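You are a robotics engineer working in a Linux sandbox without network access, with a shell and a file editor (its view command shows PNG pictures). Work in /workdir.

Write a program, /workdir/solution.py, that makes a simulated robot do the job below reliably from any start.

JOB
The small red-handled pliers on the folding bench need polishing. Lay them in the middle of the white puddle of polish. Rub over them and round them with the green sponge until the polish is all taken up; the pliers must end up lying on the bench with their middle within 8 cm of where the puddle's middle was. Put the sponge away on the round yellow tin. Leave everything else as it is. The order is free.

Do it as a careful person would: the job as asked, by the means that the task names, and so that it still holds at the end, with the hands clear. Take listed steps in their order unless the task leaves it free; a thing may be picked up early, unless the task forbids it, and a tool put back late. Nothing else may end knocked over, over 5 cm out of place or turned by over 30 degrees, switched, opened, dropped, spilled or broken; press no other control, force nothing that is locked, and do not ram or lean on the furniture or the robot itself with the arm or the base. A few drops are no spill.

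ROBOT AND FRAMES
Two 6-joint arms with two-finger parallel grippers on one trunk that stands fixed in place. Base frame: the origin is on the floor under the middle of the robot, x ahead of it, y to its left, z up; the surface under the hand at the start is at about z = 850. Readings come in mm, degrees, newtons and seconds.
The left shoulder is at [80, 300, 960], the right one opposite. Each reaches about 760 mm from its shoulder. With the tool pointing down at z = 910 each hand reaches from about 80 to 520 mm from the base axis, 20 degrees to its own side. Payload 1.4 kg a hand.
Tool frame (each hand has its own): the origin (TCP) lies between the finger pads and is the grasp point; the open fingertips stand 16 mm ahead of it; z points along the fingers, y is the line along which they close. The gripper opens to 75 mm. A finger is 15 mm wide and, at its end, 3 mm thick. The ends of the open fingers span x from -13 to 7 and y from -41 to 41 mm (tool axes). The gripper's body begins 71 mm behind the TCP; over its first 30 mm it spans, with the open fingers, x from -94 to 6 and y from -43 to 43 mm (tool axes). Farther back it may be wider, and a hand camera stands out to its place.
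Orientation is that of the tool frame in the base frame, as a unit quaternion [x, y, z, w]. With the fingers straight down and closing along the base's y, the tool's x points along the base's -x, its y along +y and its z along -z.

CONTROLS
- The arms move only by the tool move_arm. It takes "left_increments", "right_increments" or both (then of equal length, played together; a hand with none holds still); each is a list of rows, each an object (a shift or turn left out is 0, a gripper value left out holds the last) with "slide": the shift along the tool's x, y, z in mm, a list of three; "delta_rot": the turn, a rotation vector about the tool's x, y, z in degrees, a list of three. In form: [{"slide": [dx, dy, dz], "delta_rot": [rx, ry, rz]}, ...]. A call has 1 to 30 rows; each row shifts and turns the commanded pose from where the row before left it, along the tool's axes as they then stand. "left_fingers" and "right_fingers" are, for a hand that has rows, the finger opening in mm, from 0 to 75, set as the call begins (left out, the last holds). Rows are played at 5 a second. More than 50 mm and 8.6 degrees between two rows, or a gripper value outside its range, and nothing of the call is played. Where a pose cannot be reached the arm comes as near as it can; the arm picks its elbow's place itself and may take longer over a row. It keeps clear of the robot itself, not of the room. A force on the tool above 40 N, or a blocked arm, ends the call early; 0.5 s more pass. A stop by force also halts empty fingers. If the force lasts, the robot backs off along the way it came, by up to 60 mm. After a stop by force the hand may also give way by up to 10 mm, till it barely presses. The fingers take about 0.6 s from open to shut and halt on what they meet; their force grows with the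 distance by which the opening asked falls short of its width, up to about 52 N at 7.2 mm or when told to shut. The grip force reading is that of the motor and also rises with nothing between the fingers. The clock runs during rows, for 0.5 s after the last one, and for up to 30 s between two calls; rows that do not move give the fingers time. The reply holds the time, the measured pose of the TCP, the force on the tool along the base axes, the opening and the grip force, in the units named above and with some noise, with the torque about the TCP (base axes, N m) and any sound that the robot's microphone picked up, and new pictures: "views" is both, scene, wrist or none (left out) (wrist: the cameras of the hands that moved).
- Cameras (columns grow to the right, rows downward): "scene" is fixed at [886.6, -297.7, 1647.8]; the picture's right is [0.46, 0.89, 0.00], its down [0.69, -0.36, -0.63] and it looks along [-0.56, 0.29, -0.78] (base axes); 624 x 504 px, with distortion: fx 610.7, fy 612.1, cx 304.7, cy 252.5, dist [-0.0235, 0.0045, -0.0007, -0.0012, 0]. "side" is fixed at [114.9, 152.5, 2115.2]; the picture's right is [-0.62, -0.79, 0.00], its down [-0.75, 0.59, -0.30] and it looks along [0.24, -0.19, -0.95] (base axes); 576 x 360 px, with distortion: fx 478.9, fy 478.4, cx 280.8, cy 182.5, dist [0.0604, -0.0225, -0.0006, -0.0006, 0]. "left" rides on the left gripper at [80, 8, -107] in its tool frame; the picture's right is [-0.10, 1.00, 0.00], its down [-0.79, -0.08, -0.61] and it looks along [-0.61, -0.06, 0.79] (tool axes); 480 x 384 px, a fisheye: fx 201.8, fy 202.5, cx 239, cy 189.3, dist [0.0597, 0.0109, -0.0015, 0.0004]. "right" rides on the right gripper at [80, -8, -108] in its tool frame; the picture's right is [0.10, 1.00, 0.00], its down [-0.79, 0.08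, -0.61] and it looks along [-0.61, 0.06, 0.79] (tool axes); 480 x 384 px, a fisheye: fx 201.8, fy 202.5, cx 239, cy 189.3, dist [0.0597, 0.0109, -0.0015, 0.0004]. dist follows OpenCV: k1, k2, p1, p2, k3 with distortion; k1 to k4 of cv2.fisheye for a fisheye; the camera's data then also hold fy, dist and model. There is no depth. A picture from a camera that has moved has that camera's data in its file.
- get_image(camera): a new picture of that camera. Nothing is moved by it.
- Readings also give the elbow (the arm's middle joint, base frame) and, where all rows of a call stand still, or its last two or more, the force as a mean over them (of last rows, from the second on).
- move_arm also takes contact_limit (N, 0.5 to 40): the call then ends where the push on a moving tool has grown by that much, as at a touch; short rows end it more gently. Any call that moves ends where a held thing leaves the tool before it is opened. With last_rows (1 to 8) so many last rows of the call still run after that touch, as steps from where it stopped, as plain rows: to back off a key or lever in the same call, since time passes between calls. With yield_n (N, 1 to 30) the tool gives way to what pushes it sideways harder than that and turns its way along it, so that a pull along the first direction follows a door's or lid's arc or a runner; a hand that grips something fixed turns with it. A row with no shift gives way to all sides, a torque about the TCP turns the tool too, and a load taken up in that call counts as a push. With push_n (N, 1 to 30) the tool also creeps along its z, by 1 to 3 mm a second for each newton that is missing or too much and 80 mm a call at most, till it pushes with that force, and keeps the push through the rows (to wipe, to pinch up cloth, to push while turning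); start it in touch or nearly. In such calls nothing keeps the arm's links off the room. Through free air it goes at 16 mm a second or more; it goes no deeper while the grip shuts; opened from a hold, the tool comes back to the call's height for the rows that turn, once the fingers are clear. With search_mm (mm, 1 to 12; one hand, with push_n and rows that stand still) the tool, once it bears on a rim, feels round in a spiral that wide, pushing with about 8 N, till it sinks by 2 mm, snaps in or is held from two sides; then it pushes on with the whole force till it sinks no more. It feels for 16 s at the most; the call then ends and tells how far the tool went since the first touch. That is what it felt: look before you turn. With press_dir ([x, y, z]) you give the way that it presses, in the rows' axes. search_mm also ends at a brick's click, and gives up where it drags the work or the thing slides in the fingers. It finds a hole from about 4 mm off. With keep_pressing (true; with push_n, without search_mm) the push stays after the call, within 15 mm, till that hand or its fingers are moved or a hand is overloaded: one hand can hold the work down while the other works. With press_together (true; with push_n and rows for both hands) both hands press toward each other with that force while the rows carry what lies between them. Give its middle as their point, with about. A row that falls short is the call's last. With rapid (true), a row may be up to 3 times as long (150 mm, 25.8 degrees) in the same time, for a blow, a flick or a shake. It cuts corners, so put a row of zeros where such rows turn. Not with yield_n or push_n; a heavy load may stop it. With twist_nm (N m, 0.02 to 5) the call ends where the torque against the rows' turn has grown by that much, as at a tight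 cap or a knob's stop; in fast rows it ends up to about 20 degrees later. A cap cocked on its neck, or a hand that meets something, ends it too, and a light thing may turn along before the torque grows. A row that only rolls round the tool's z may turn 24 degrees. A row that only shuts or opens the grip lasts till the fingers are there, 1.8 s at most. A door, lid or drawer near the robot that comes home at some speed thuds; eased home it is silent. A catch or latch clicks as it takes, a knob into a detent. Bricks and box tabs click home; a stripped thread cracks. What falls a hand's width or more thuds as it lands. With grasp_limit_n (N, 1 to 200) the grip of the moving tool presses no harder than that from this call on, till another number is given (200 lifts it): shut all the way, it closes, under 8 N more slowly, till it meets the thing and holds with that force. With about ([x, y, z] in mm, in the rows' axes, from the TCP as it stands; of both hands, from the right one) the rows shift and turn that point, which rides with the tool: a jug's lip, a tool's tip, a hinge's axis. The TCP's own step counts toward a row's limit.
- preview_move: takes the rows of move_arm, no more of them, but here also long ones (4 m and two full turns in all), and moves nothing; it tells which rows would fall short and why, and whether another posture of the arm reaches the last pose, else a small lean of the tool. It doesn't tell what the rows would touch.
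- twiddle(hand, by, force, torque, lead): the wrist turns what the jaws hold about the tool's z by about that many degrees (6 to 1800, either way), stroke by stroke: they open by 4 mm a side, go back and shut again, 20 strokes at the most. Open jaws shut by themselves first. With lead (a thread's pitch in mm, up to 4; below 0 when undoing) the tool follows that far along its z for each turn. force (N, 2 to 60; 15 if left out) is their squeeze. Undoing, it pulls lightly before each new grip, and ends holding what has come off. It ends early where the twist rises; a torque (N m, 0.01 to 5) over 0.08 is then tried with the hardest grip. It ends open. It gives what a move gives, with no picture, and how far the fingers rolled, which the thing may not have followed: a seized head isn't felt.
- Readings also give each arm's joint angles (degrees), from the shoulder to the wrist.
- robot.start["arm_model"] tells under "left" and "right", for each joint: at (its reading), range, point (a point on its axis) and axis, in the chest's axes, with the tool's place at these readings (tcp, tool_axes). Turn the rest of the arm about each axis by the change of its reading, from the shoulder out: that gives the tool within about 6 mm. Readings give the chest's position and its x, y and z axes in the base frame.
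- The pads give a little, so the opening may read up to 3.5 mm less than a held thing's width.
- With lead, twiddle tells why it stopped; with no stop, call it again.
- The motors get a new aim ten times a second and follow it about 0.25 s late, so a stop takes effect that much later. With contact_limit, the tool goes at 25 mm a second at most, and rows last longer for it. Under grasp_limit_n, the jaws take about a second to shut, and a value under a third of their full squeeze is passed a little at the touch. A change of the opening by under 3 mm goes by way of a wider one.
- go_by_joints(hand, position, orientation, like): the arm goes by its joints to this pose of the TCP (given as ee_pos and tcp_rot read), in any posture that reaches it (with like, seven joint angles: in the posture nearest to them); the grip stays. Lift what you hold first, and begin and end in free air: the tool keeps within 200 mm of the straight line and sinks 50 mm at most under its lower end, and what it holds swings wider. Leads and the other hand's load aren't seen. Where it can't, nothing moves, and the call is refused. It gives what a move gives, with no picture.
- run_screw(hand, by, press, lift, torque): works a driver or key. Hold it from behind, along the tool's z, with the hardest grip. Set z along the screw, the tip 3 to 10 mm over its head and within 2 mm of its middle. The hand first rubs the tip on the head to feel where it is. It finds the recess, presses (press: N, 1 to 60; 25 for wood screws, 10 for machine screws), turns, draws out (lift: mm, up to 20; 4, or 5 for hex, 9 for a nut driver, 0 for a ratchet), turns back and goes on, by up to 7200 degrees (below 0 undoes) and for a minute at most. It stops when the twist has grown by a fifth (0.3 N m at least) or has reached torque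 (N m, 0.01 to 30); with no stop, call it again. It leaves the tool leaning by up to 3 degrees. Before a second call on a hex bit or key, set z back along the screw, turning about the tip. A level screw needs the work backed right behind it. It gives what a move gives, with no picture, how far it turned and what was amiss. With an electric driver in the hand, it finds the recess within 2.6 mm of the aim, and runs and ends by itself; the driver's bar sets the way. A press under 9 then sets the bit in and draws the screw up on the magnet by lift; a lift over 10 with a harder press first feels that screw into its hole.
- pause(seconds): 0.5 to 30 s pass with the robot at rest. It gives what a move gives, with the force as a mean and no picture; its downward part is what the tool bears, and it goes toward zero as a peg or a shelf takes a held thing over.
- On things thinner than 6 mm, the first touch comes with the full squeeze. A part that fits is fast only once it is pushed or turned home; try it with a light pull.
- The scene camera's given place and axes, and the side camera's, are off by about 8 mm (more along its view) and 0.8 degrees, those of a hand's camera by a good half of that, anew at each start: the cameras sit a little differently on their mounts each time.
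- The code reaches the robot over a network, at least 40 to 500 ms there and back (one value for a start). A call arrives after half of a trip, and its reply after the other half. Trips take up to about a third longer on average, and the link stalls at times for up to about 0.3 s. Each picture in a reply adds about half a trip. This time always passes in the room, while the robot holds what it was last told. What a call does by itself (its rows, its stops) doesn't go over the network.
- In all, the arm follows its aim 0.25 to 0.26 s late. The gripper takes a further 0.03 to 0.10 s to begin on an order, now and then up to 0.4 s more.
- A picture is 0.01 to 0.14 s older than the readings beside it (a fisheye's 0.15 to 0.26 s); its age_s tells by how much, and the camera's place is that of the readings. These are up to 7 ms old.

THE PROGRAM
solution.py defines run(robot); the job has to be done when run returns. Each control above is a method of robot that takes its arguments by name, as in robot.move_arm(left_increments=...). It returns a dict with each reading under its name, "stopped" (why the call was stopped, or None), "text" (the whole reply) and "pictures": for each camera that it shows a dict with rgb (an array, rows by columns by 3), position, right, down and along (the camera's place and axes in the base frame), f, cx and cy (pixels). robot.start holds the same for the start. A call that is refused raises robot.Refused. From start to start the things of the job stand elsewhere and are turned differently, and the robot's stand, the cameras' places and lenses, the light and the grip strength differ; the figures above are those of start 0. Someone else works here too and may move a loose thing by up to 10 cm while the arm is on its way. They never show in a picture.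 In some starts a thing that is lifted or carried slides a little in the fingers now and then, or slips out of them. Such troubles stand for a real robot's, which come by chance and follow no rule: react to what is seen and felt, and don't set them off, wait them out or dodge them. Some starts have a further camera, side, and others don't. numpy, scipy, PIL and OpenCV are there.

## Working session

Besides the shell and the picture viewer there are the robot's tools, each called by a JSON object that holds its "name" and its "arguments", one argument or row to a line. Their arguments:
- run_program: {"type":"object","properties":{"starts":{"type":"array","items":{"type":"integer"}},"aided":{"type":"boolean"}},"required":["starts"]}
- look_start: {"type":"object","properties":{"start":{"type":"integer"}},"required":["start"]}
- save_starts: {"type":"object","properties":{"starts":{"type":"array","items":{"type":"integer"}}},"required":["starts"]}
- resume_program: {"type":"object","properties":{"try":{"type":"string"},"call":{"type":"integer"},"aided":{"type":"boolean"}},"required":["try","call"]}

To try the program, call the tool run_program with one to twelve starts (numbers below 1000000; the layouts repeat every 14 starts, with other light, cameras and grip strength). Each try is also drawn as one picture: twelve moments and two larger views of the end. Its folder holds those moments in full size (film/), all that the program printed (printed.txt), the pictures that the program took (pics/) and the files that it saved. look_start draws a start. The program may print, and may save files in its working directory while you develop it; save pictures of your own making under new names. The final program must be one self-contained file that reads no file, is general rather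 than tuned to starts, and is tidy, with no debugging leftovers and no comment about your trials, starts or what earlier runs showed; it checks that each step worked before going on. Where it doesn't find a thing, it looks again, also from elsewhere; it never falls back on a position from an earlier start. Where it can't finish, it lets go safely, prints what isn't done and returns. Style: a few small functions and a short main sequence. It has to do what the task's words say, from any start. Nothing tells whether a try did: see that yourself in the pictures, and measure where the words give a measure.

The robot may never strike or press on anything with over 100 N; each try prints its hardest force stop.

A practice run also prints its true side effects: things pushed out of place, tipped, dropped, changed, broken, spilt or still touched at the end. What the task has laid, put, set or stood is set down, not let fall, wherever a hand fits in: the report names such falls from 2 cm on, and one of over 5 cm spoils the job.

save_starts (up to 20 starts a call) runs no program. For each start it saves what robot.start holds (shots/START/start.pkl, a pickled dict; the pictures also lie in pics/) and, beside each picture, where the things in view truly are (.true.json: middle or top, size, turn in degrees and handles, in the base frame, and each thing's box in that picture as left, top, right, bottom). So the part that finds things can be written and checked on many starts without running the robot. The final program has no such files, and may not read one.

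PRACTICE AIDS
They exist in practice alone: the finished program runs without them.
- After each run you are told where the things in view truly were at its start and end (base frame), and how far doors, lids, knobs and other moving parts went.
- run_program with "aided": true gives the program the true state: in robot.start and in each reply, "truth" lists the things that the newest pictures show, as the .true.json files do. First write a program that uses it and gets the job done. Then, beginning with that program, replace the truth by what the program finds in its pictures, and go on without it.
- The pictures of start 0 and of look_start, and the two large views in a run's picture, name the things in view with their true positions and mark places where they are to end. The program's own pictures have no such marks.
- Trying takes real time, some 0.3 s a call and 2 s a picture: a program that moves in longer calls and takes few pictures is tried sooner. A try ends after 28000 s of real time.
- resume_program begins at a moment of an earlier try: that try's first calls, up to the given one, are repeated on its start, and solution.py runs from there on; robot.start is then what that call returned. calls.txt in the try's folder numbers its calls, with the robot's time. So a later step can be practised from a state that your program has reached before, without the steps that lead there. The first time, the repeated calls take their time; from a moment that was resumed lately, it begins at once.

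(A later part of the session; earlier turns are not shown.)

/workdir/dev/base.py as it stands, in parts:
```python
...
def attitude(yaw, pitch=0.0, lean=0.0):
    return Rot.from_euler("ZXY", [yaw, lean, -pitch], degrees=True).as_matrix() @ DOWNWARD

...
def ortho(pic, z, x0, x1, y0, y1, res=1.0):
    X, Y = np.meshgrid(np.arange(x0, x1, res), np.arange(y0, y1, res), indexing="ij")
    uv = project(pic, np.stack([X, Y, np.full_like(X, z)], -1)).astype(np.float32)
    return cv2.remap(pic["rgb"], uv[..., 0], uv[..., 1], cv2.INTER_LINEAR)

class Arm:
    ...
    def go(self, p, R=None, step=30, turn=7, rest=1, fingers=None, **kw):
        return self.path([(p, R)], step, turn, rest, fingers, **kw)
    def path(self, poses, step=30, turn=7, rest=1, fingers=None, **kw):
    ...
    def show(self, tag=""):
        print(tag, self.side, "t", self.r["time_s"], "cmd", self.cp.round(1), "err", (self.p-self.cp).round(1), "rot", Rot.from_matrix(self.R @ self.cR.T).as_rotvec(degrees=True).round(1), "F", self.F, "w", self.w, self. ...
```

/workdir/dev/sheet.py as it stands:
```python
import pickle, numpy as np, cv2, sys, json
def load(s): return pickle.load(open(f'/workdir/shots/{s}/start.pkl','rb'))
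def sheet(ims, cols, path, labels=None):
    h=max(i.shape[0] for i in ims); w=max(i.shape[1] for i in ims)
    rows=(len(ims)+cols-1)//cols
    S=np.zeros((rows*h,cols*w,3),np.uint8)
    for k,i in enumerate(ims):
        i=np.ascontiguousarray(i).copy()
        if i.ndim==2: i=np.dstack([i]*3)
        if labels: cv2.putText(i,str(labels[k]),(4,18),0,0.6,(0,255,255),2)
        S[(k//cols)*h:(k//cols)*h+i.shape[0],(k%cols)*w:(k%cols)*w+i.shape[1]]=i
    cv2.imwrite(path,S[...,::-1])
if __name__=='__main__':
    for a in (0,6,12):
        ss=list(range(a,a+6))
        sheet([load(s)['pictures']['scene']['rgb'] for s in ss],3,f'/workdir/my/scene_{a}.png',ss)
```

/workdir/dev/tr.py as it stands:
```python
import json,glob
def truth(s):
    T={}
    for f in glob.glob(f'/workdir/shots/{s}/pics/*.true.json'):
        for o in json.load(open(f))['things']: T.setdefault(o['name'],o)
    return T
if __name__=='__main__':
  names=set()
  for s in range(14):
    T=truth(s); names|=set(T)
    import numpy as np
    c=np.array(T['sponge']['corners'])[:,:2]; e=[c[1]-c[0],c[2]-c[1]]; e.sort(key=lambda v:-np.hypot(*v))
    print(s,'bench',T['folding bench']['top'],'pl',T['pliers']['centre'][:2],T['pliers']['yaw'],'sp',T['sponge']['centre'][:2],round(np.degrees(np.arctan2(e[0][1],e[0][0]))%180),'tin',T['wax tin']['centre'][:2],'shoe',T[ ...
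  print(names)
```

```bash
cd /workdir; ls runs/002_start3 runs/002_start3/pics; grep -v "^left_\|^right_\|^chest" runs/002_start3/printed.txt | head -62 | cut -c1-400; head -5 runs/002_start3/calls.txt | cut -c1-200; cd dev; python3 -c "
from sheet import *
L=pickle.load(open('../runs/002_start3/log.pkl','rb'))
ims=[p['rgb'] for r in L for c,p in r['pictures'].items() if c in('left','right')]
sheet(ims,4,'../my/a.png',list(range(len(ims))))
print([list(r['pictures']) for r in L])
"
```

```text
runs/002_start3:
calls.txt
film
film.png
log.pkl
pics
printed.txt
solution.py

runs/002_start3/pics:
000_left.json
000_left.png
000_right.json
000_right.png
000_scene.json
000_scene.png
000_side.json
000_side.png
028_right.json
028_right.png
030_right.json
030_right.png
031_right.json
031_right.png
032_right.json
032_right.png
034_right.json
034_right.png
056_right.json
056_right.png
056_scene.json
056_scene.png
062_left.json
062_left.png
063_left.json
063_left.png
065_left.json
065_left.png
066_left.json
066_left.png
067_left.json
067_left.png
069_scene.json
069_scene.png
time_s: 1.7
right joints allow a turn about the tool's z of: [120.0, -120.0]
['stopped', 'text', 'time_s', 'left_ee_pos', 'left_tcp_rot', 'left_contact_force', 'left_torque', 'left_gripper_width', 'left_grip_force', 'left_joint angles', 'left_elbow', 'right_ee_pos', 'right_tcp_rot', 'right_contact_force', 'right_torque', 'right_gripper_width', 'right_grip_force', 'right_joint angles', 'right_elbow', "right joints allow a turn about the tool's z of", 'chest position', 'ches
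 right t 1.7 cmd [ 394.7 -299.9  984.9] err [-0.7  0.2 -6.3] rot [-0.2  0.8  0.1] F [-0.1  0.  -1.5] w 75.1 0.1 
zero right t 2.8 cmd [ 394.7 -299.9  984.9] err [-0.6  0.2 -6.3] rot [-0.2  0.8  0.1] F [ 0.4  0.  -0.9] w 75.1 0.0 
zero right t 4.0 cmd [ 394.7 -299.9  984.9] err [-0.6  0.2 -6.2] rot [-0.2  0.8  0.1] F [-0.3 -2.1 -0.4] w 75.1 0.1 
 left t 5.7 cmd [ 397.7  299.2 1005.1] err [-0.2 -1.  -0.7] rot [-0.  -0.3 -0.1] F [-0.4  0.7 -1.5] w 75.1 0.2 
[2, 0, 0] right t 6.8 cmd [ 396.7 -299.9  984.9] err [-0.7  0.4 -2.7] rot [-0.1  0.3 -0. ] F [-2.2 -0.4 -1.6] w 75.1 0.0 
[2, 0, 0] right t 8.0 cmd [ 398.7 -299.9  984.9] err [-0.7  0.1 -0.4] rot [-0.1 -0.2  0. ] F [-3.7 -0.3 -1.1] w 75.1 0.1 
[2, 0, 0] right t 9.1 cmd [ 400.7 -299.9  984.9] err [-0.5  0.2  1.2] rot [-0.1 -0.3  0. ] F [-4.8 -0.7 -2.3] w 75.1 0.1 
[-2, 0, 0] right t 10.2 cmd [ 398.7 -299.9  984.9] err [1.4 0.2 1.1] rot [-0.1 -0.5  0. ] F [0.3 0.2 0.4] w 75.1 0.1 
[-2, 0, 0] right t 11.4 cmd [ 396.7 -299.9  984.9] err [ 1.4  0.2 -0.7] rot [-0.2 -0.   0. ] F [3.6 0.1 1.1] w 75.1 0.1 
[-2, 0, 0] right t 12.5 cmd [ 394.7 -299.9  984.9] err [ 0.3  0.2 -2.8] rot [-0.1  0.6 -0. ] F [4.5 0.9 2.1] w 75.1 0.0 
[0, 2, 0] right t 13.7 cmd [ 394.7 -297.9  984.9] err [ 0.3 -0.7 -2.8] rot [-0.1  0.6  0.1] F [ 5.  -0.8  1.6] w 75.1 0.0 
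[0, 2, 0] right t 14.8 cmd [ 394.7 -295.9  984.9] err [ 0.2 -1.2 -3.2] rot [-0.1  0.6 -0. ] F [ 4.  -1.   1.3] w 75.1 0.1 
[0, 2, 0] right t 15.9 cmd [ 394.7 -293.9  984.9] err [ 0.  -0.8 -3.1] rot [-0.1  0.6  0.1] F [3.8 0.1 0.6] w 75.1 0.0 
[0, -2, 0] right t 17.1 cmd [ 394.7 -295.9  984.9] err [-0.1  0.3 -3.2] rot [-0.1  0.6 -0.1] F [2.3 0.2 0.9] w 75.1 0.1 
[0, -2, 0] right t 18.2 cmd [ 394.7 -297.9  984.9] err [ 0.   1.5 -3.1] rot [-0.1  0.6 -0.1] F [2.3 0.2 0.5] w 75.1 0.1 
[0, -2, 0] right t 19.4 cmd [ 394.7 -299.9  984.9] err [ 0.   2.1 -3.1] rot [-0.1  0.6 -0.1] F [2.2 1.  0.6] w 75.1 0.1 
[0, 0, -2] right t 20.5 cmd [ 394.7 -299.9  982.9] err [ 0.7  1.9 -1.8] rot [-0.2  0.5 -0. ] F [3.1 1.  1.1] w 75.1 0.1 
[0, 0, -2] right t 21.6 cmd [ 394.7 -299.9  980.9] err [-0.4  1.9 -1.9] rot [-0.1  0.7 -0. ] F [4.9 0.6 1.4] w 75.1 0.1 
[0, 0, -2] right t 22.8 cmd [ 394.7 -299.9  978.9] err [-0.2  1.9 -2.3] rot [-0.1  0.7 -0. ] F [3.5 1.4 1.6] w 75.1 0.1 
[0, 0, -2] right t 23.9 cmd [ 394.7 -299.9  976.9] err [-0.2  1.7 -2.6] rot [-0.1  0.7 -0. ] F [4.5 0.9 1.3] w 75.1 0.1 
[0, 0, -2] right t 25.0 cmd [ 394.7 -299.9  974.9] err [ 0.4  1.7 -1.6] rot [-0.1  0.6 -0. ] F [4.2 1.1 2. ] w 75.1 0.0 
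[0, 0, 2] right t 26.2 cmd [ 394.7 -299.9  976.9] err [ 0.4  1.  -3.6] rot [-0.1  0.6 -0. ] F [3.7 0.7 0.1] w 75.1 0.0 
[0, 0, 2] right t 27.3 cmd [ 394.7 -299.9  978.9] err [-0.4  1.1 -5.3] rot [-0.1  0.7 -0. ] F [ 0.9  0.6 -2. ] w 75.1 0.0 
 right t 29.4 cmd [ 430. -176.  980.] err [-1.6 -1.1  2.4] rot [-0.2 -0.4  0.4] F [-5.  -1.8 -1.5] w 75.1 0.0 
[15.1 36.1  0.  56.3 87.2 90.2 32.6] [15.06 36.12  0.   56.28 87.22 90.3  32.66]
 right t 31.5 cmd [ 430. -176.  980.] err [ 0.5  1.3 -3. ] rot [0.  0.7 0.3] F [4.4 1.3 0.7] w 75.1 0.1 
[ 21.4  16.    0.   87.2  57.7 105.2  36.5] [ 21.37  15.84   0.    87.36  57.54 105.19  36.43]
 right t 33.2 cmd [ 430. -176.  920.] err [-0.3  1.5  3.3] rot [ 0.4 -0.2  0.2] F [-2.9 -1.5  0. ] w 75.1 0.1 
[ 21.4  16.    0.   99.6  44.2 105.2  36.5] [ 21.45  16.01   0.    99.6   44.22 105.25  36.64]
 right t 35.8 cmd [520. -50. 920.] err [-0.8 -1.5  3.5] rot [-0.1 -0.6 -0.3] F [-6.6 -4.5 -2.2] w 75.1 0.1 
[28.6 45.   0.  55.8 53.7 90.7  0.7] [28.58 44.85  0.   56.16 53.48 90.7   0.67]
 right t 37.5 cmd [520. -50. 980.] err [ 2.1 -0.6  6.5] rot [ 0.2 -1.  -0.4] F [2.1 1.2 2.1] w 75.1 0.0 
[28.5 51.6  0.  29.4 73.1 90.7  0.6] [28.52 51.35  0.   29.84 72.81 90.69  0.68]
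 right t 40.1 cmd [ 550. -250.  900.] err [-1.2  0.4 -3.3] rot [-0.1  0.5  0.4] F [10.2  1.6  1.1] w 75.1 0.0 
down right t 41.3 cmd [ 550. -250.  897.] err [-1.  1. -2.] rot [-0.1  0.4  0.4] F [3.8 1.  0.8] w 75.1 0.1 
down right t 42.4 cmd [ 550. -250.  894.] err [-0.2  1.  -0.6] rot [0.  0.3 0.4] F [3.5 0.4 0.2] w 75.1 0.1 
down right t 43.6 cmd [ 550. -250.  891.] err [-1.3  1.  -1.2] rot [0.  0.3 0.5] F [3.4 0.3 0.9] w 75.1 0.1 
down right t 44.7 cmd [ 550. -250.  888.] err [-0.6  1.   1. ] rot [0.  0.  0.4] F [ 2.7 -0.1  1. ] w 75.1 0.0 
down right t 45.9 cmd [ 550. -250.  885.] err [-0.2  0.9  1.8] rot [ 0.  -0.1  0.4] F [2.9 0.1 0.9] w 75.1 0.0 
down right t 47.0 cmd [ 550. -250.  882.] err [-0.5  0.9  2.9] rot [ 0.  -0.1  0.4] F [0.1 0.1 1.2] w 75.1 0.1 
down right t 48.1 cmd [ 550. -250.  879.] err [0.1 0.7 4. ] rot [ 0.  -0.3  0.4] F [0.7 1.9 1. ] w 75.1 0.1 
down right t 49.3 cmd [ 550. -250.  876.] err [-0.7  0.8  4.2] rot [ 0.  -0.3  0.4] F [ 1.4 -1.1  1.9] w 75.1 0.0 
down right t 50.4 cmd [ 550. -250.  873.] err [-0.2  0.8  6. ] rot [ 0.  -0.5  0.4] F [ 1.3 -0.3  2.2] w 75.1 0.2 
down right t 51.6 cmd [ 550. -250.  870.] err [0.4 1.1 7.3] rot [ 0.1 -0.7  0.5] F [ 0.5 -0.5  2.3] w 75.1 0.0 
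down right t 52.7 cmd [ 550. -250.  867.] err [0.3 1.3 6.8] rot [ 0.1 -0.5  0.5] F [-0.3 -0.3  1.8] w 75.1 0.1 
down right t 53.8 cmd [ 550. -250.  864.] err [0.1 1.2 6.7] rot [ 0.  -0.5  0.4] F [0.3 0.2 1.2] w 75.1 0.0 
down right t 55.0 cmd [ 550. -250.  861.] err [0.3 0.9 6.3] rot [ 0.  -0.5  0.4] F [-0.3  0.5  1.6] w 75.1 0.0 
down right t 56.1 cmd [ 550. -250.  858.] err [0.4 0.8 7.1] rot [ 0.  -0.5  0.4] F [0.2 0.3 1.3] w 75.1 0.1 
down right t 57.2 cmd [ 550. -250.  855.] err [0.5 1.4 8.8] rot [ 0.  -0.7  0.4] F [1.3 0.6 3. ] w 75.1 0.1 
down right t 58.4 cmd [ 550. -250.  852.] err [ 0.5  1.4 11.7] rot [ 0.  -0.7  0.4] F [ 1.3 -0.1  6.4] w 74.9 0.0 
 right t 61.1 cmd [ 550. -250.  900.] err [ -4.    0.5 -11.9] rot [-0.1  1.3  0.3] F [ 0.  -0.3 -2.7] w 75.1 0.0 
limit right t 62.5 cmd [ 550. -250.  850.] err [-2.5  1.2 36.3] rot [0.  0.8 0.4] F [-0.4  0.  -0.8] w 75.1 0.1 stopped in row 1 (right hand): the force on the tool changed by as much as was asked; the commanded pose now lies on the row's line, as far along as the tool got
time_s: 62.5
right joints allow a turn about the tool's z of: [110.0, -120.0]
stopped in row 1 (right hand): the force on the tool changed by as much as was asked; the commanded pose now lies on the row's line, as far along as the tool got
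zero right t 63.6 cmd [ 550. -250.  850.] err [-1.6  1.1 35.3] rot [-0.   0.6  0.2] F [4.5 0.4 0.5] w 75.1 0.0 
up50 right t 65.0 cmd [ 550. -250.  900.] err [-2.8  1.  29.2] rot [-0.   1.1  0.2] F [-5.3  0.3 -3.2] w 75.1 0.1 
 left t 68.1 cmd [433. 175. 980.] err [-0.8 -0.1  2. ] rot [-0.  -0.4  0.4] F [-8.8  3.7 -3.6] w 75.1 0.1 
[ 23.3  35.1   0.   58.1  86.4  90.1 -46.3] [ 23.33  35.19   0.    57.94  86.49  90.16 -46.31]
1 1.7 s move_arm
2 2.8 s move_arm
3 4.0 s move_arm
4 5.7 s move_arm
5 6.8 s move_arm
[['right'], ['right'], ['right'], ['right'], ['right'], ['scene', 'right'], ['left'], ['left'], ['left'], ['left'], ['left'], ['scene']]
```

View /workdir/my/a.png

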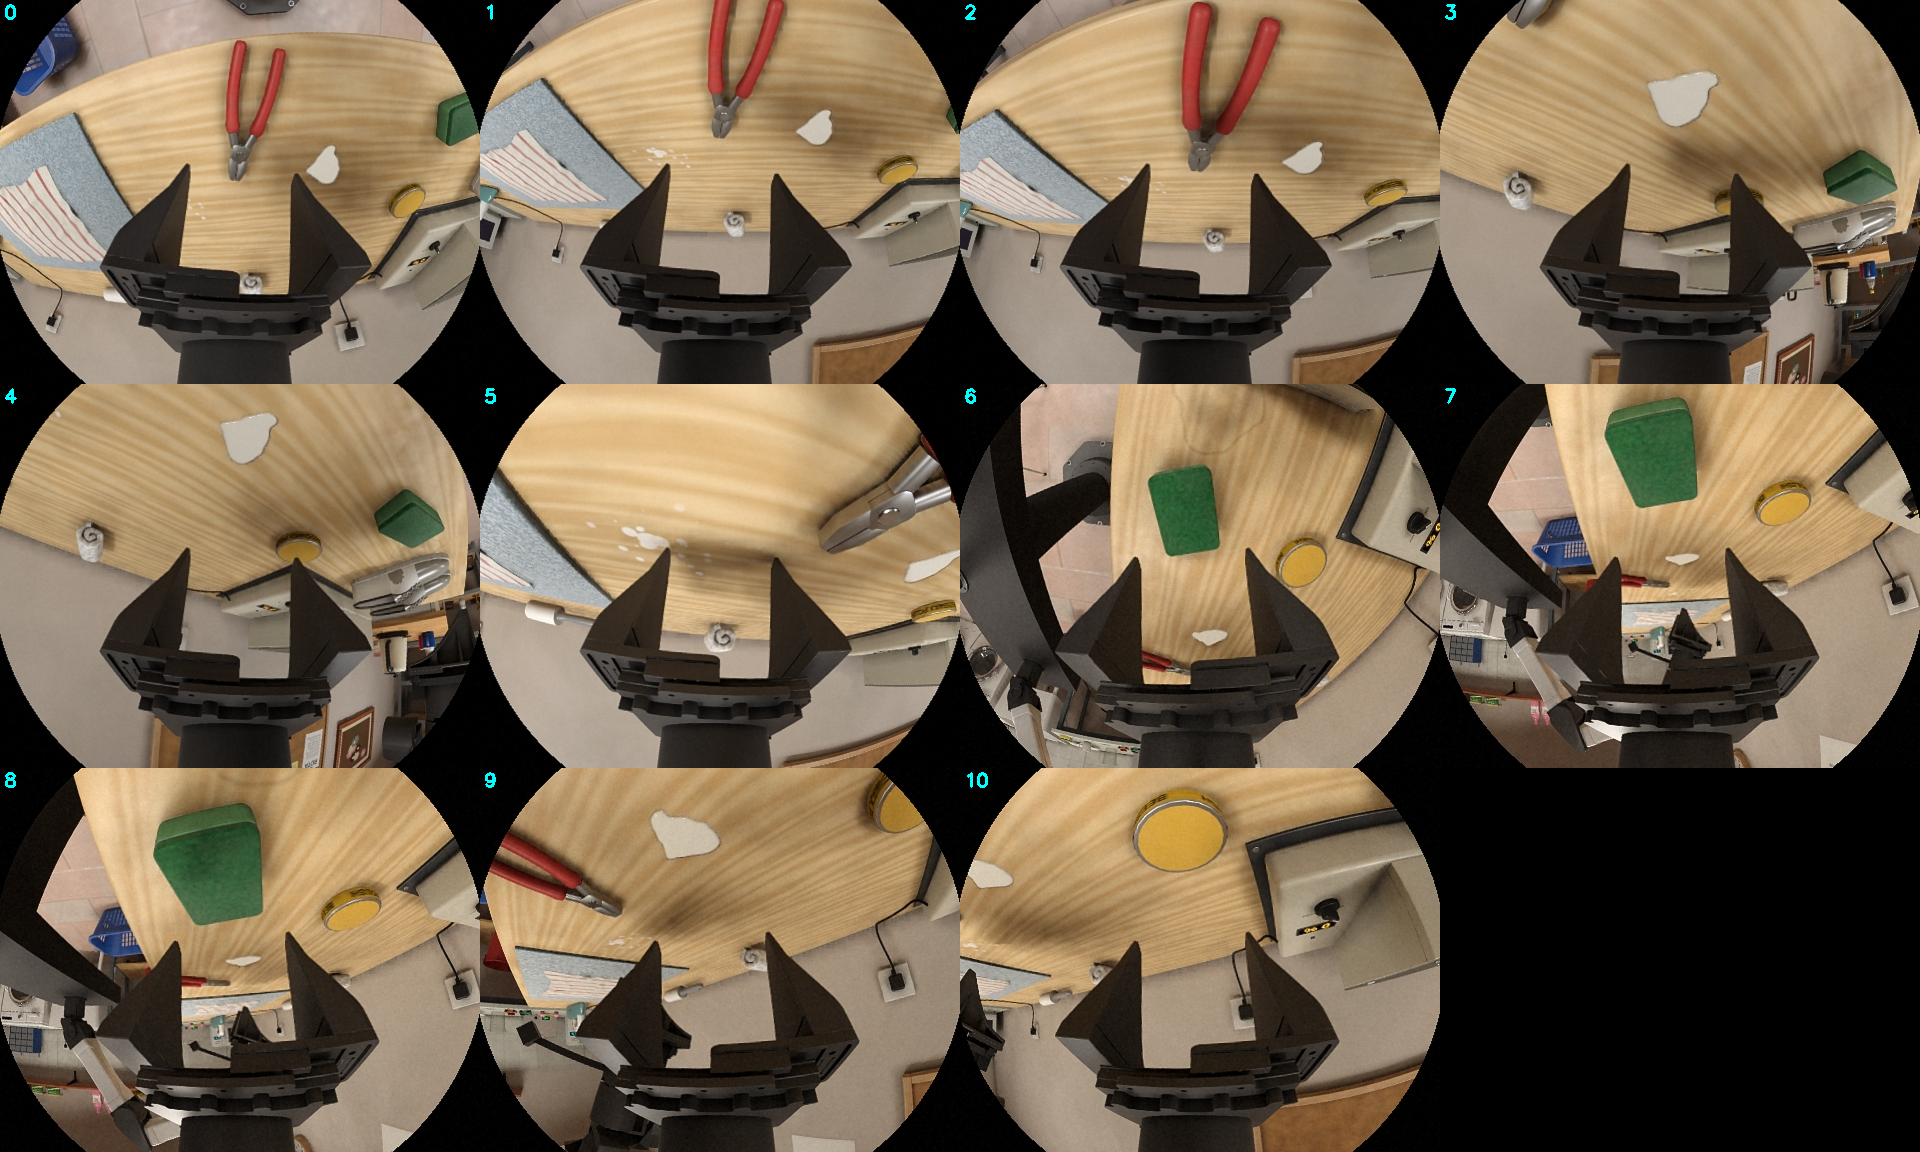

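```bash
cd /workdir/dev; cat > ov.py <<'E'
from base import *
from sheet import *
from tr import truth
import sys
def overlay(p,T,z,c,half=150,res=0.75):
    x0,y0=c[0]-half,c[1]-half
    im=ortho(p,z,x0,x0+2*half,y0,y0+2*half,res)
    px=lambda P:(int((P[1]-y0)/res),int((P[0]-x0)/res))
    C=np.array(T['sponge']['corners'])
    cv2.polylines(im,[np.array([px(q) for q in C])],True,(255,0,255),1)
    cv2.circle(im,px(T['wax tin']['centre']),int(40/res),(255,0,255),1)
    q=np.array(T['pliers']['centre']); a=np.radians(T['pliers']['yaw']); d=np.array([np.cos(a),np.sin(a),0])
    cv2.line(im,px(q-86*d),px(q+86*d),(0,0,255),1); cv2.circle(im,px(q),3,(0,0,255),1); cv2.circle(im,px(T['pliers']['handles'][0]),3,(0,255,255),1)
    return im
if __name__=='__main__':
    L=pickle.load(open('../runs/002_start3/log.pkl','rb')); T=truth(3)
    P=[p for r in L for c,p in r['pictures'].items() if c in('left','right')]
    ims=[overlay(P[i],T,858,[450,-150]) for i in (0,1,2)]+[overlay(load(3)['pictures']['side'],T,858,[450,-150])]+[overlay(P[i],T,882,[480,170]) for i in (6,7,8)]+[overlay(P[10],T,868,[600,130])]
    sheet(ims,4,'../my/a.png')
E
python3 ov.py
```

```text
(no output)
```

View /workdir/my/a.png

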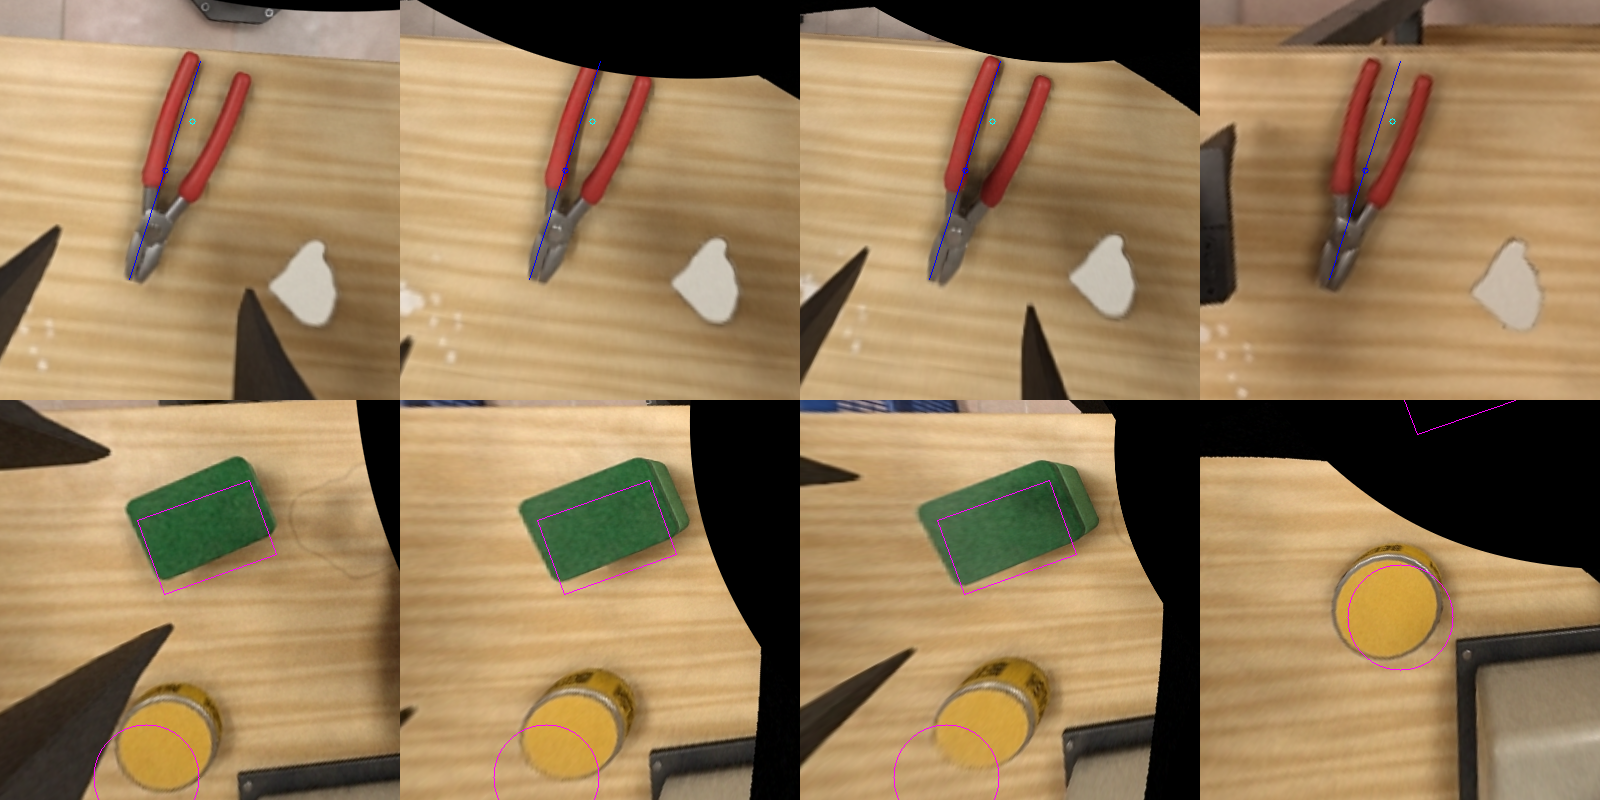

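```bash
cd /workdir/dev; cat > exp2.py <<'E'

def tshow(r):
    for o in r.get("truth", []):
        if o["name"] in ("pliers", "sponge"):
            print("   ", {k: v for k, v in o.items() if k in ("name", "centre", "yaw", "tilt", "foot_top_z", "corners", "top_z")})
        elif o["name"] not in ("wax tin","shoe","folding bench","ironing pad","tea towel","rolled socks") and "dryer" not in o["name"]: print(o)

def run(robot):
    np.set_printoptions(suppress=True, precision=2)
    L, R = Arm(robot, "left"), Arm(robot, "right")
    R.go(R.cp + [0, 0, 80]); L.go(L.cp + [0, 0, 100])
    A = attitude(-20, 20)
    R.go([425, -170, 930], A); R.show()
    R.go([425, -170, 855], step=10); R.show()
    R.go(R.cp, fingers=0, rest=5, grasp_limit_n=30); R.show("shut")
    r = R.go([425, -170, 905], step=10, views="both"); R.show("lift"); tshow(r)
    R.go([505, -68, 900], attitude(30, 20)); R.show()
    r = R.go([505, -68, 855], step=5, views="both"); R.show("down"); tshow(r)
    R.go(R.cp, fingers=70, rest=4); R.show()
    r = R.go([505, -68, 930], step=10, views="both"); R.show(); tshow(r)
    R.go([400, -280, 980], attitude(20, 10))
    A = attitude(-68, 35)
    g = np.array([421.5, 168, 0]) - 8*np.array([np.cos(np.radians(-68)), np.sin(np.radians(-68)), 0])
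    L.go(g + [0, 0, 960], A)
    r = L.go(g + [0, 0, 903], step=10, views="wrist"); L.show()
    r = L.go(g + [0, 0, 868], step=5, views="wrist"); L.show(); tshow(r)
    for w in (60, 50, 40):
        r = L.go(L.cp, fingers=w, rest=4, views="wrist"); L.show(); tshow(r)
    r = L.go(g + [0, 0, 930], step=10, views="both"); L.show(); tshow(r)
    r = L.go([505, -65, 930], attitude(-40, 35), views="both"); L.show(); tshow(r)
    print("CMD", L.cp.tolist(), L.cR.tolist(), R.cp.tolist(), R.cR.tolist())
    for z in range(905, 860, -6):
        r = L.go([505, -65, z], views="wrist"); L.show(); tshow(r)
    r = L.go([505, -65, 930]); L.show()
    r = L.go([430, 60, 940], views="both"); L.show(); tshow(r)
E
cat base.py exp2.py > ../solution.py
```

```text
(no output)
```

{"name": "run_program", "arguments": {
  "starts": [3],
  "aided": true
}}

```text
start 3: the program ran to its end; ended at 65 s after 29 calls; force stops 0; side effects: none; picture: runs/003_start3/film.png
truly, at the start (base frame, mm): pliers middle [428.0, -176.0, 858.0], turned -18.0 degrees; folding bench top [688.0, -300.0, 850.0], turned -90.0 degrees; sponge middle [433.0, 175.0, 866.0]; wax tin middle [613.0, 130.0, 859.0], turned 59.0 degrees; shoe middle [508.0, 381.0, 887.0], turned -90.0 degrees; shoe middle [508.0, 499.0, 887.0], turned -90.0 degrees; shoe dryer dial middle [738.0, 255.0, 914.0], turned to 0.0 degrees (shut 0.0, open 90.0); ironing pad middle [578.0, -700.0, 854.0], turned -90.0 degrees; tea towel middle [578.0, -703.0, 859.0], its own corners [[429.0, -506.0, 859.0], [429.0, -868.0, 862.0], [709.0, -887.0, 860.0], [708.0, -526.0, 865.0]], 100% lying open
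truly, at the end (base frame, mm): pliers middle [524.0, -90.0, 858.0], turned 48.0 degrees; folding bench top [688.0, -300.0, 850.0], turned -90.0 degrees; sponge middle [492.0, -68.0, 881.0]; wax tin middle [613.0, 130.0, 859.0], turned 59.0 degrees; shoe middle [508.0, 381.0, 887.0], turned -90.0 degrees; shoe dryer dial middle [738.0, 255.0, 914.0], turned to 0.0 degrees (shut 0.0, open 90.0); shoe middle [508.0, 499.0, 887.0], turned -90.0 degrees
truly, parts that move: shoe dryer dial turns from 0 (shut) to 90 (open) degrees: 0 at the start, 0 to 0 on the way, 0 at the end
 [ 3.6 -3.3  4.9] w 40.3 3.2 
    {'name': 'pliers', 'centre': [511.0, -73.0, 858.0], 'yaw': 31.0, 'tilt': 1, 'foot_top_z': [848.0, 867.0]}
    {'name': 'sponge', 'centre': [517.0, -68.0, 890.0], 'corners': [[510.0, -14.0, 891.0], [466.0, -60.0, 909.0], [527.0, -122.0, 891.0], [567.0, -75.0, 869.0]], 'top_z': 929.0}
 left t 56.9 cmd [505. -65. 881.] err [ 8.5 -5.1 16.7] rot [-1.4 -2.5  0.1] F [ 4.8 -4.   5. ] w 40.3 3.1 
    {'name': 'pliers', 'centre': [513.0, -75.0, 858.0], 'yaw': 32.0, 'tilt': 2, 'foot_top_z': [847.0, 869.0]}
    {'name': 'sponge', 'centre': [519.0, -67.0, 888.0], 'corners': [[513.0, -14.0, 891.0], [468.0, -59.0, 907.0], [529.0, -121.0, 887.0], [570.0, -73.0, 868.0]], 'top_z': 927.0}
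 left t 58.1 cmd [505. -65. 875.] err [11.  -5.5 19.8] rot [-1.5 -3.2  0.3] F [ 4.8 -2.1  4.6] w 40.3 2.7 
    {'name': 'pliers', 'centre': [520.0, -86.0, 858.0], 'yaw': 39.0, 'tilt': 2, 'foot_top_z': [847.0, 870.0]}
    {'name': 'sponge', 'centre': [522.0, -67.0, 886.0], 'corners': [[517.0, -14.0, 885.0], [469.0, -57.0, 899.0], [532.0, -121.0, 891.0], [574.0, -75.0, 872.0]], 'top_z': 921.0}
 left t 59.4 cmd [505. -65. 869.] err [11.6 -6.2 23.1] rot [-1.8 -3.5  0.2] F [ 2.1 -2.3  4.9] w 40.3 3.4 
    {'name': 'pliers', 'centre': [529.0, -94.0, 858.0], 'yaw': 43.0, 'tilt': 2, 'foot_top_z': [847.0, 870.0]}
    {'name': 'sponge', 'centre': [523.0, -69.0, 884.0], 'corners': [[517.0, -16.0, 877.0], [468.0, -60.0, 889.0], [532.0, -122.0, 894.0], [576.0, -76.0, 877.0]], 'top_z': 917.0}
 left t 60.6 cmd [505. -65. 863.] err [12.4 -6.8 26.8] rot [-2.  -3.8  0.3] F [ 1.2 -1.3  6.1] w 40.3 3.7 
    {'name': 'pliers', 'centre': [529.0, -94.0, 858.0], 'yaw': 43.0, 'tilt': 2, 'foot_top_z': [847.0, 870.0]}
    {'name': 'sponge', 'centre': [523.0, -70.0, 883.0], 'corners': [[517.0, -16.0, 878.0], [469.0, -60.0, 888.0], [533.0, -123.0, 893.0], [577.0, -77.0, 877.0]], 'top_z': 916.0}
 left t 62.5 cmd [505. -65. 930.] err [-0.2  1.8 -0.4] rot [ 0.7  0.1 -0.1] F [ 1.9 -1.9  1.3] w 39.8 0.1 stopped in row 4 (left hand): the held thing left the tool; the commanded pose is now the measured one
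 left t 64.5 cmd [430.  60. 940.] err [-1.   0.8 -3.7] rot [1.2 0.8 0.2] F [ 4.  -2.8  1.5] w 39.8 0.1 
    {'name': 'pliers', 'centre': [524.0, -90.0, 858.0], 'yaw': 48.0, 'tilt': 1, 'foot_top_z': [848.0, 867.0]}
    {'name': 'sponge', 'centre': [492.0, -68.0, 881.0], 'corners': [[509.0, -16.0, 884.0], [452.0, -31.0, 875.0], [474.0, -121.0, 878.0], [532.0, -106.0, 887.0]], 'top_z': 912.0}
```

```bash
cd /workdir; grep -v CMD runs/003_start3/printed.txt | sed -e "s/'corners.*\]\],//" -e 's/\.0\b//g' -e "s/'//g" | head -46 | cut -c1-170; cd dev; cat > pics.py <<'E'
from sheet import *
import glob,os
d=sorted(glob.glob(f'/workdir/runs/{sys.argv[1]}*'))[-1]
pat=sys.argv[2].split(',')
fs=[f for f in sorted(glob.glob(d+'/pics/*.png')) if any(p in os.path.basename(f) for p in pat) and not os.path.basename(f).startswith('000')]
sel=sys.argv[3] if len(sys.argv)>3 else ':'
print(len(fs))
fs=eval(f'np.array(fs)[{sel}]')
sc=float(sys.argv[4]) if len(sys.argv)>4 else 1
cols=int(sys.argv[5]) if len(sys.argv)>5 else 4
ims=[cv2.resize(cv2.imread(f)[...,::-1],(int(480*sc),int(384*sc)),interpolation=cv2.INTER_AREA) for f in fs]
sheet(ims,cols,'/workdir/my/a.png',[os.path.basename(f)[:-4] for f in fs])
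E
python3 pics.py 003 left,right,scene '[1,3,4,6,7,10,11,12,13,14,16,22,23,24]' 0.8 5
```

```text
 right t 5.1 cmd [ 425. -170.  930.] err [ 0.5 -0.5  0.5] rot [0.4 0.2 0.2] F [2.9 1.4 1.4] w 75.1 0.1 
 right t 7.7 cmd [ 425. -170.  855.] err [1.3 0.4 9.1] rot [ 0.4 -0.4  0.1] F [-1.3  0.   4.6] w 75.1 0 
shut right t 10.6 cmd [ 425. -170.  855.] err [ 0.8 -1.8  8.7] rot [-0.2 -0.4  0.2] F [-2.7 -0.8  4. ] w 49 29.4 
lift right t 12.6 cmd [ 425. -170.  905.] err [ -4.7  -3.5 -12.6] rot [-1.2  2.   0.1] F [ 5.5  1.2 -3.4] w 49 29.8 
    {name: pliers, centre: [421, -181, 885], yaw: -18, tilt: 2, foot_top_z: [875, 895]}
    {name: sponge, centre: [433, 175, 866],  top_z: 882}
 right t 15.3 cmd [505. -68. 900.] err [-4.5 -4.  -5.2] rot [-0.5  0.7 -0.9] F [-6.7 -3.4 -3.7] w 49 29.5 
down right t 18.1 cmd [505. -68. 855.] err [-2.5 -2.8 10.3] rot [-0.4  0.4 -0.5] F [4.2 1.  5.9] w 49 29.8 
    {name: pliers, centre: [511, -72, 859], yaw: 31, tilt: 2, foot_top_z: [849, 868]}
    {name: sponge, centre: [433, 175, 866],  top_z: 882}
 right t 20.3 cmd [505. -68. 855.] err [ 1.4 -6.3 11. ] rot [-0.4 -0.4 -0.6] F [3.3 0.8 5.9] w 69.7 0 
 right t 22.8 cmd [505. -68. 930.] err [ 0.1 -3.6 -6.8] rot [-0.8  0.4 -0.2] F [-2.5 -1.6 -2.2] w 69.8 0.1 
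    {name: pliers, centre: [511, -73, 858], yaw: 31, tilt: 1, foot_top_z: [848, 867]}
    {name: sponge, centre: [433, 175, 866],  top_z: 882}
 left t 31 cmd [418.5 175.4 903. ] err [1.2 1.  4.9] rot [ 0.3 -0.3  0.5] F [0.4 0.5 1.2] w 75.1 0 
 left t 33.5 cmd [418.5 175.4 868. ] err [12.  -0.  11.6] rot [-0.2 -3.1  0.3] F [0.1 0.9 4.4] w 75.1 0 
    {name: pliers, centre: [511, -73, 858], yaw: 31, tilt: 1, foot_top_z: [848, 867]}
    {name: sponge, centre: [443, 177, 877],  top_z: 908}
 left t 40.2 cmd [418.5 175.4 868. ] err [12.9  0.3 11.5] rot [ 0.1 -3.3  0.3] F [0.8 1.5 3. ] w 60.3 1.5 
    {name: pliers, centre: [511, -73, 858], yaw: 31, tilt: 1, foot_top_z: [848, 867]}
    {name: sponge, centre: [439, 176, 873],  top_z: 901}
 left t 42.7 cmd [418.5 175.4 868. ] err [14.9  1.1 11.7] rot [ 0.2 -3.9 -0. ] F [-3.8  0.4  3.1] w 47.9 4.6 
    {name: pliers, centre: [511, -73, 858], yaw: 31, tilt: 1, foot_top_z: [848, 867]}
    {name: sponge, centre: [440, 176, 874],  top_z: 903}
 left t 45 cmd [418.5 175.4 868. ] err [15.4  0.7 11.7] rot [ 0.1 -4.1  0.2] F [1.2 0.2 3.9] w 40.7 5.8 
    {name: pliers, centre: [511, -73, 858], yaw: 31, tilt: 1, foot_top_z: [848, 867]}
    {name: sponge, centre: [442, 176, 874],  top_z: 904}
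 left t 47.5 cmd [418.5 175.4 930. ] err [-0.6  2.8 -7. ] rot [0.7 0.6 0.2] F [ 1.3  1.2 -1.8] w 40.3 2.8 
    {name: pliers, centre: [511, -73, 858], yaw: 31, tilt: 1, foot_top_z: [848, 867]}
    {name: sponge, centre: [425, 180, 906],  top_z: 940}
 left t 50.5 cmd [505. -65. 930.] err [-0.3  0.2  4.8] rot [-0.5 -0.5 -0.3] F [-7.4  5.4 -2.7] w 40.3 2.9 
    {name: pliers, centre: [511, -73, 858], yaw: 31, tilt: 1, foot_top_z: [848, 867]}
    {name: sponge, centre: [511, -64, 918],  top_z: 951}
 left t 51.9 cmd [505. -65. 905.] err [ 1.7 -1.5  4.9] rot [-0.5 -0.5 -0.3] F [ 2.1 -1.3  1.6] w 40.3 3.4 
    {name: pliers, centre: [511, -73, 858], yaw: 31, tilt: 1, foot_top_z: [848, 867]}
    {name: sponge, centre: [513, -65, 895],  top_z: 929}
 left t 53.1 cmd [505. -65. 899.] err [ 3.3 -3.   7.9] rot [-0.8 -1.  -0.3] F [ 3.4 -4.   2.5] w 40.3 3.2 
    {name: pliers, centre: [511, -73, 858], yaw: 31, tilt: 1, foot_top_z: [848, 867]}
    {name: sponge, centre: [514, -66, 893],  top_z: 929}
 left t 54.4 cmd [505. -65. 893.] err [ 5.  -4.  11.2] rot [-1.2 -1.4 -0.3] F [ 3.8 -2.7  3.6] w 40.3 3.3 
    {name: pliers, centre: [511, -73, 858], yaw: 31, tilt: 1, foot_top_z: [848, 867]}
    {name: sponge, centre: [516, -67, 892],  top_z: 929}
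 left t 55.6 cmd [505. -65. 887.] err [ 6.8 -5.4 14.1] rot [-1.4 -2.  -0.2] F [ 3.6 -3.3  4.9] w 40.3 3.2 
    {name: pliers, centre: [511, -73, 858], yaw: 31, tilt: 1, foot_top_z: [848, 867]}
    {name: sponge, centre: [517, -68, 890],  top_z: 929}
 left t 56.9 cmd [505. -65. 881.] err [ 8.5 -5.1 16.7] rot [-1.4 -2.5  0.1] F [ 4.8 -4.   5. ] w 40.3 3.1 
25
```

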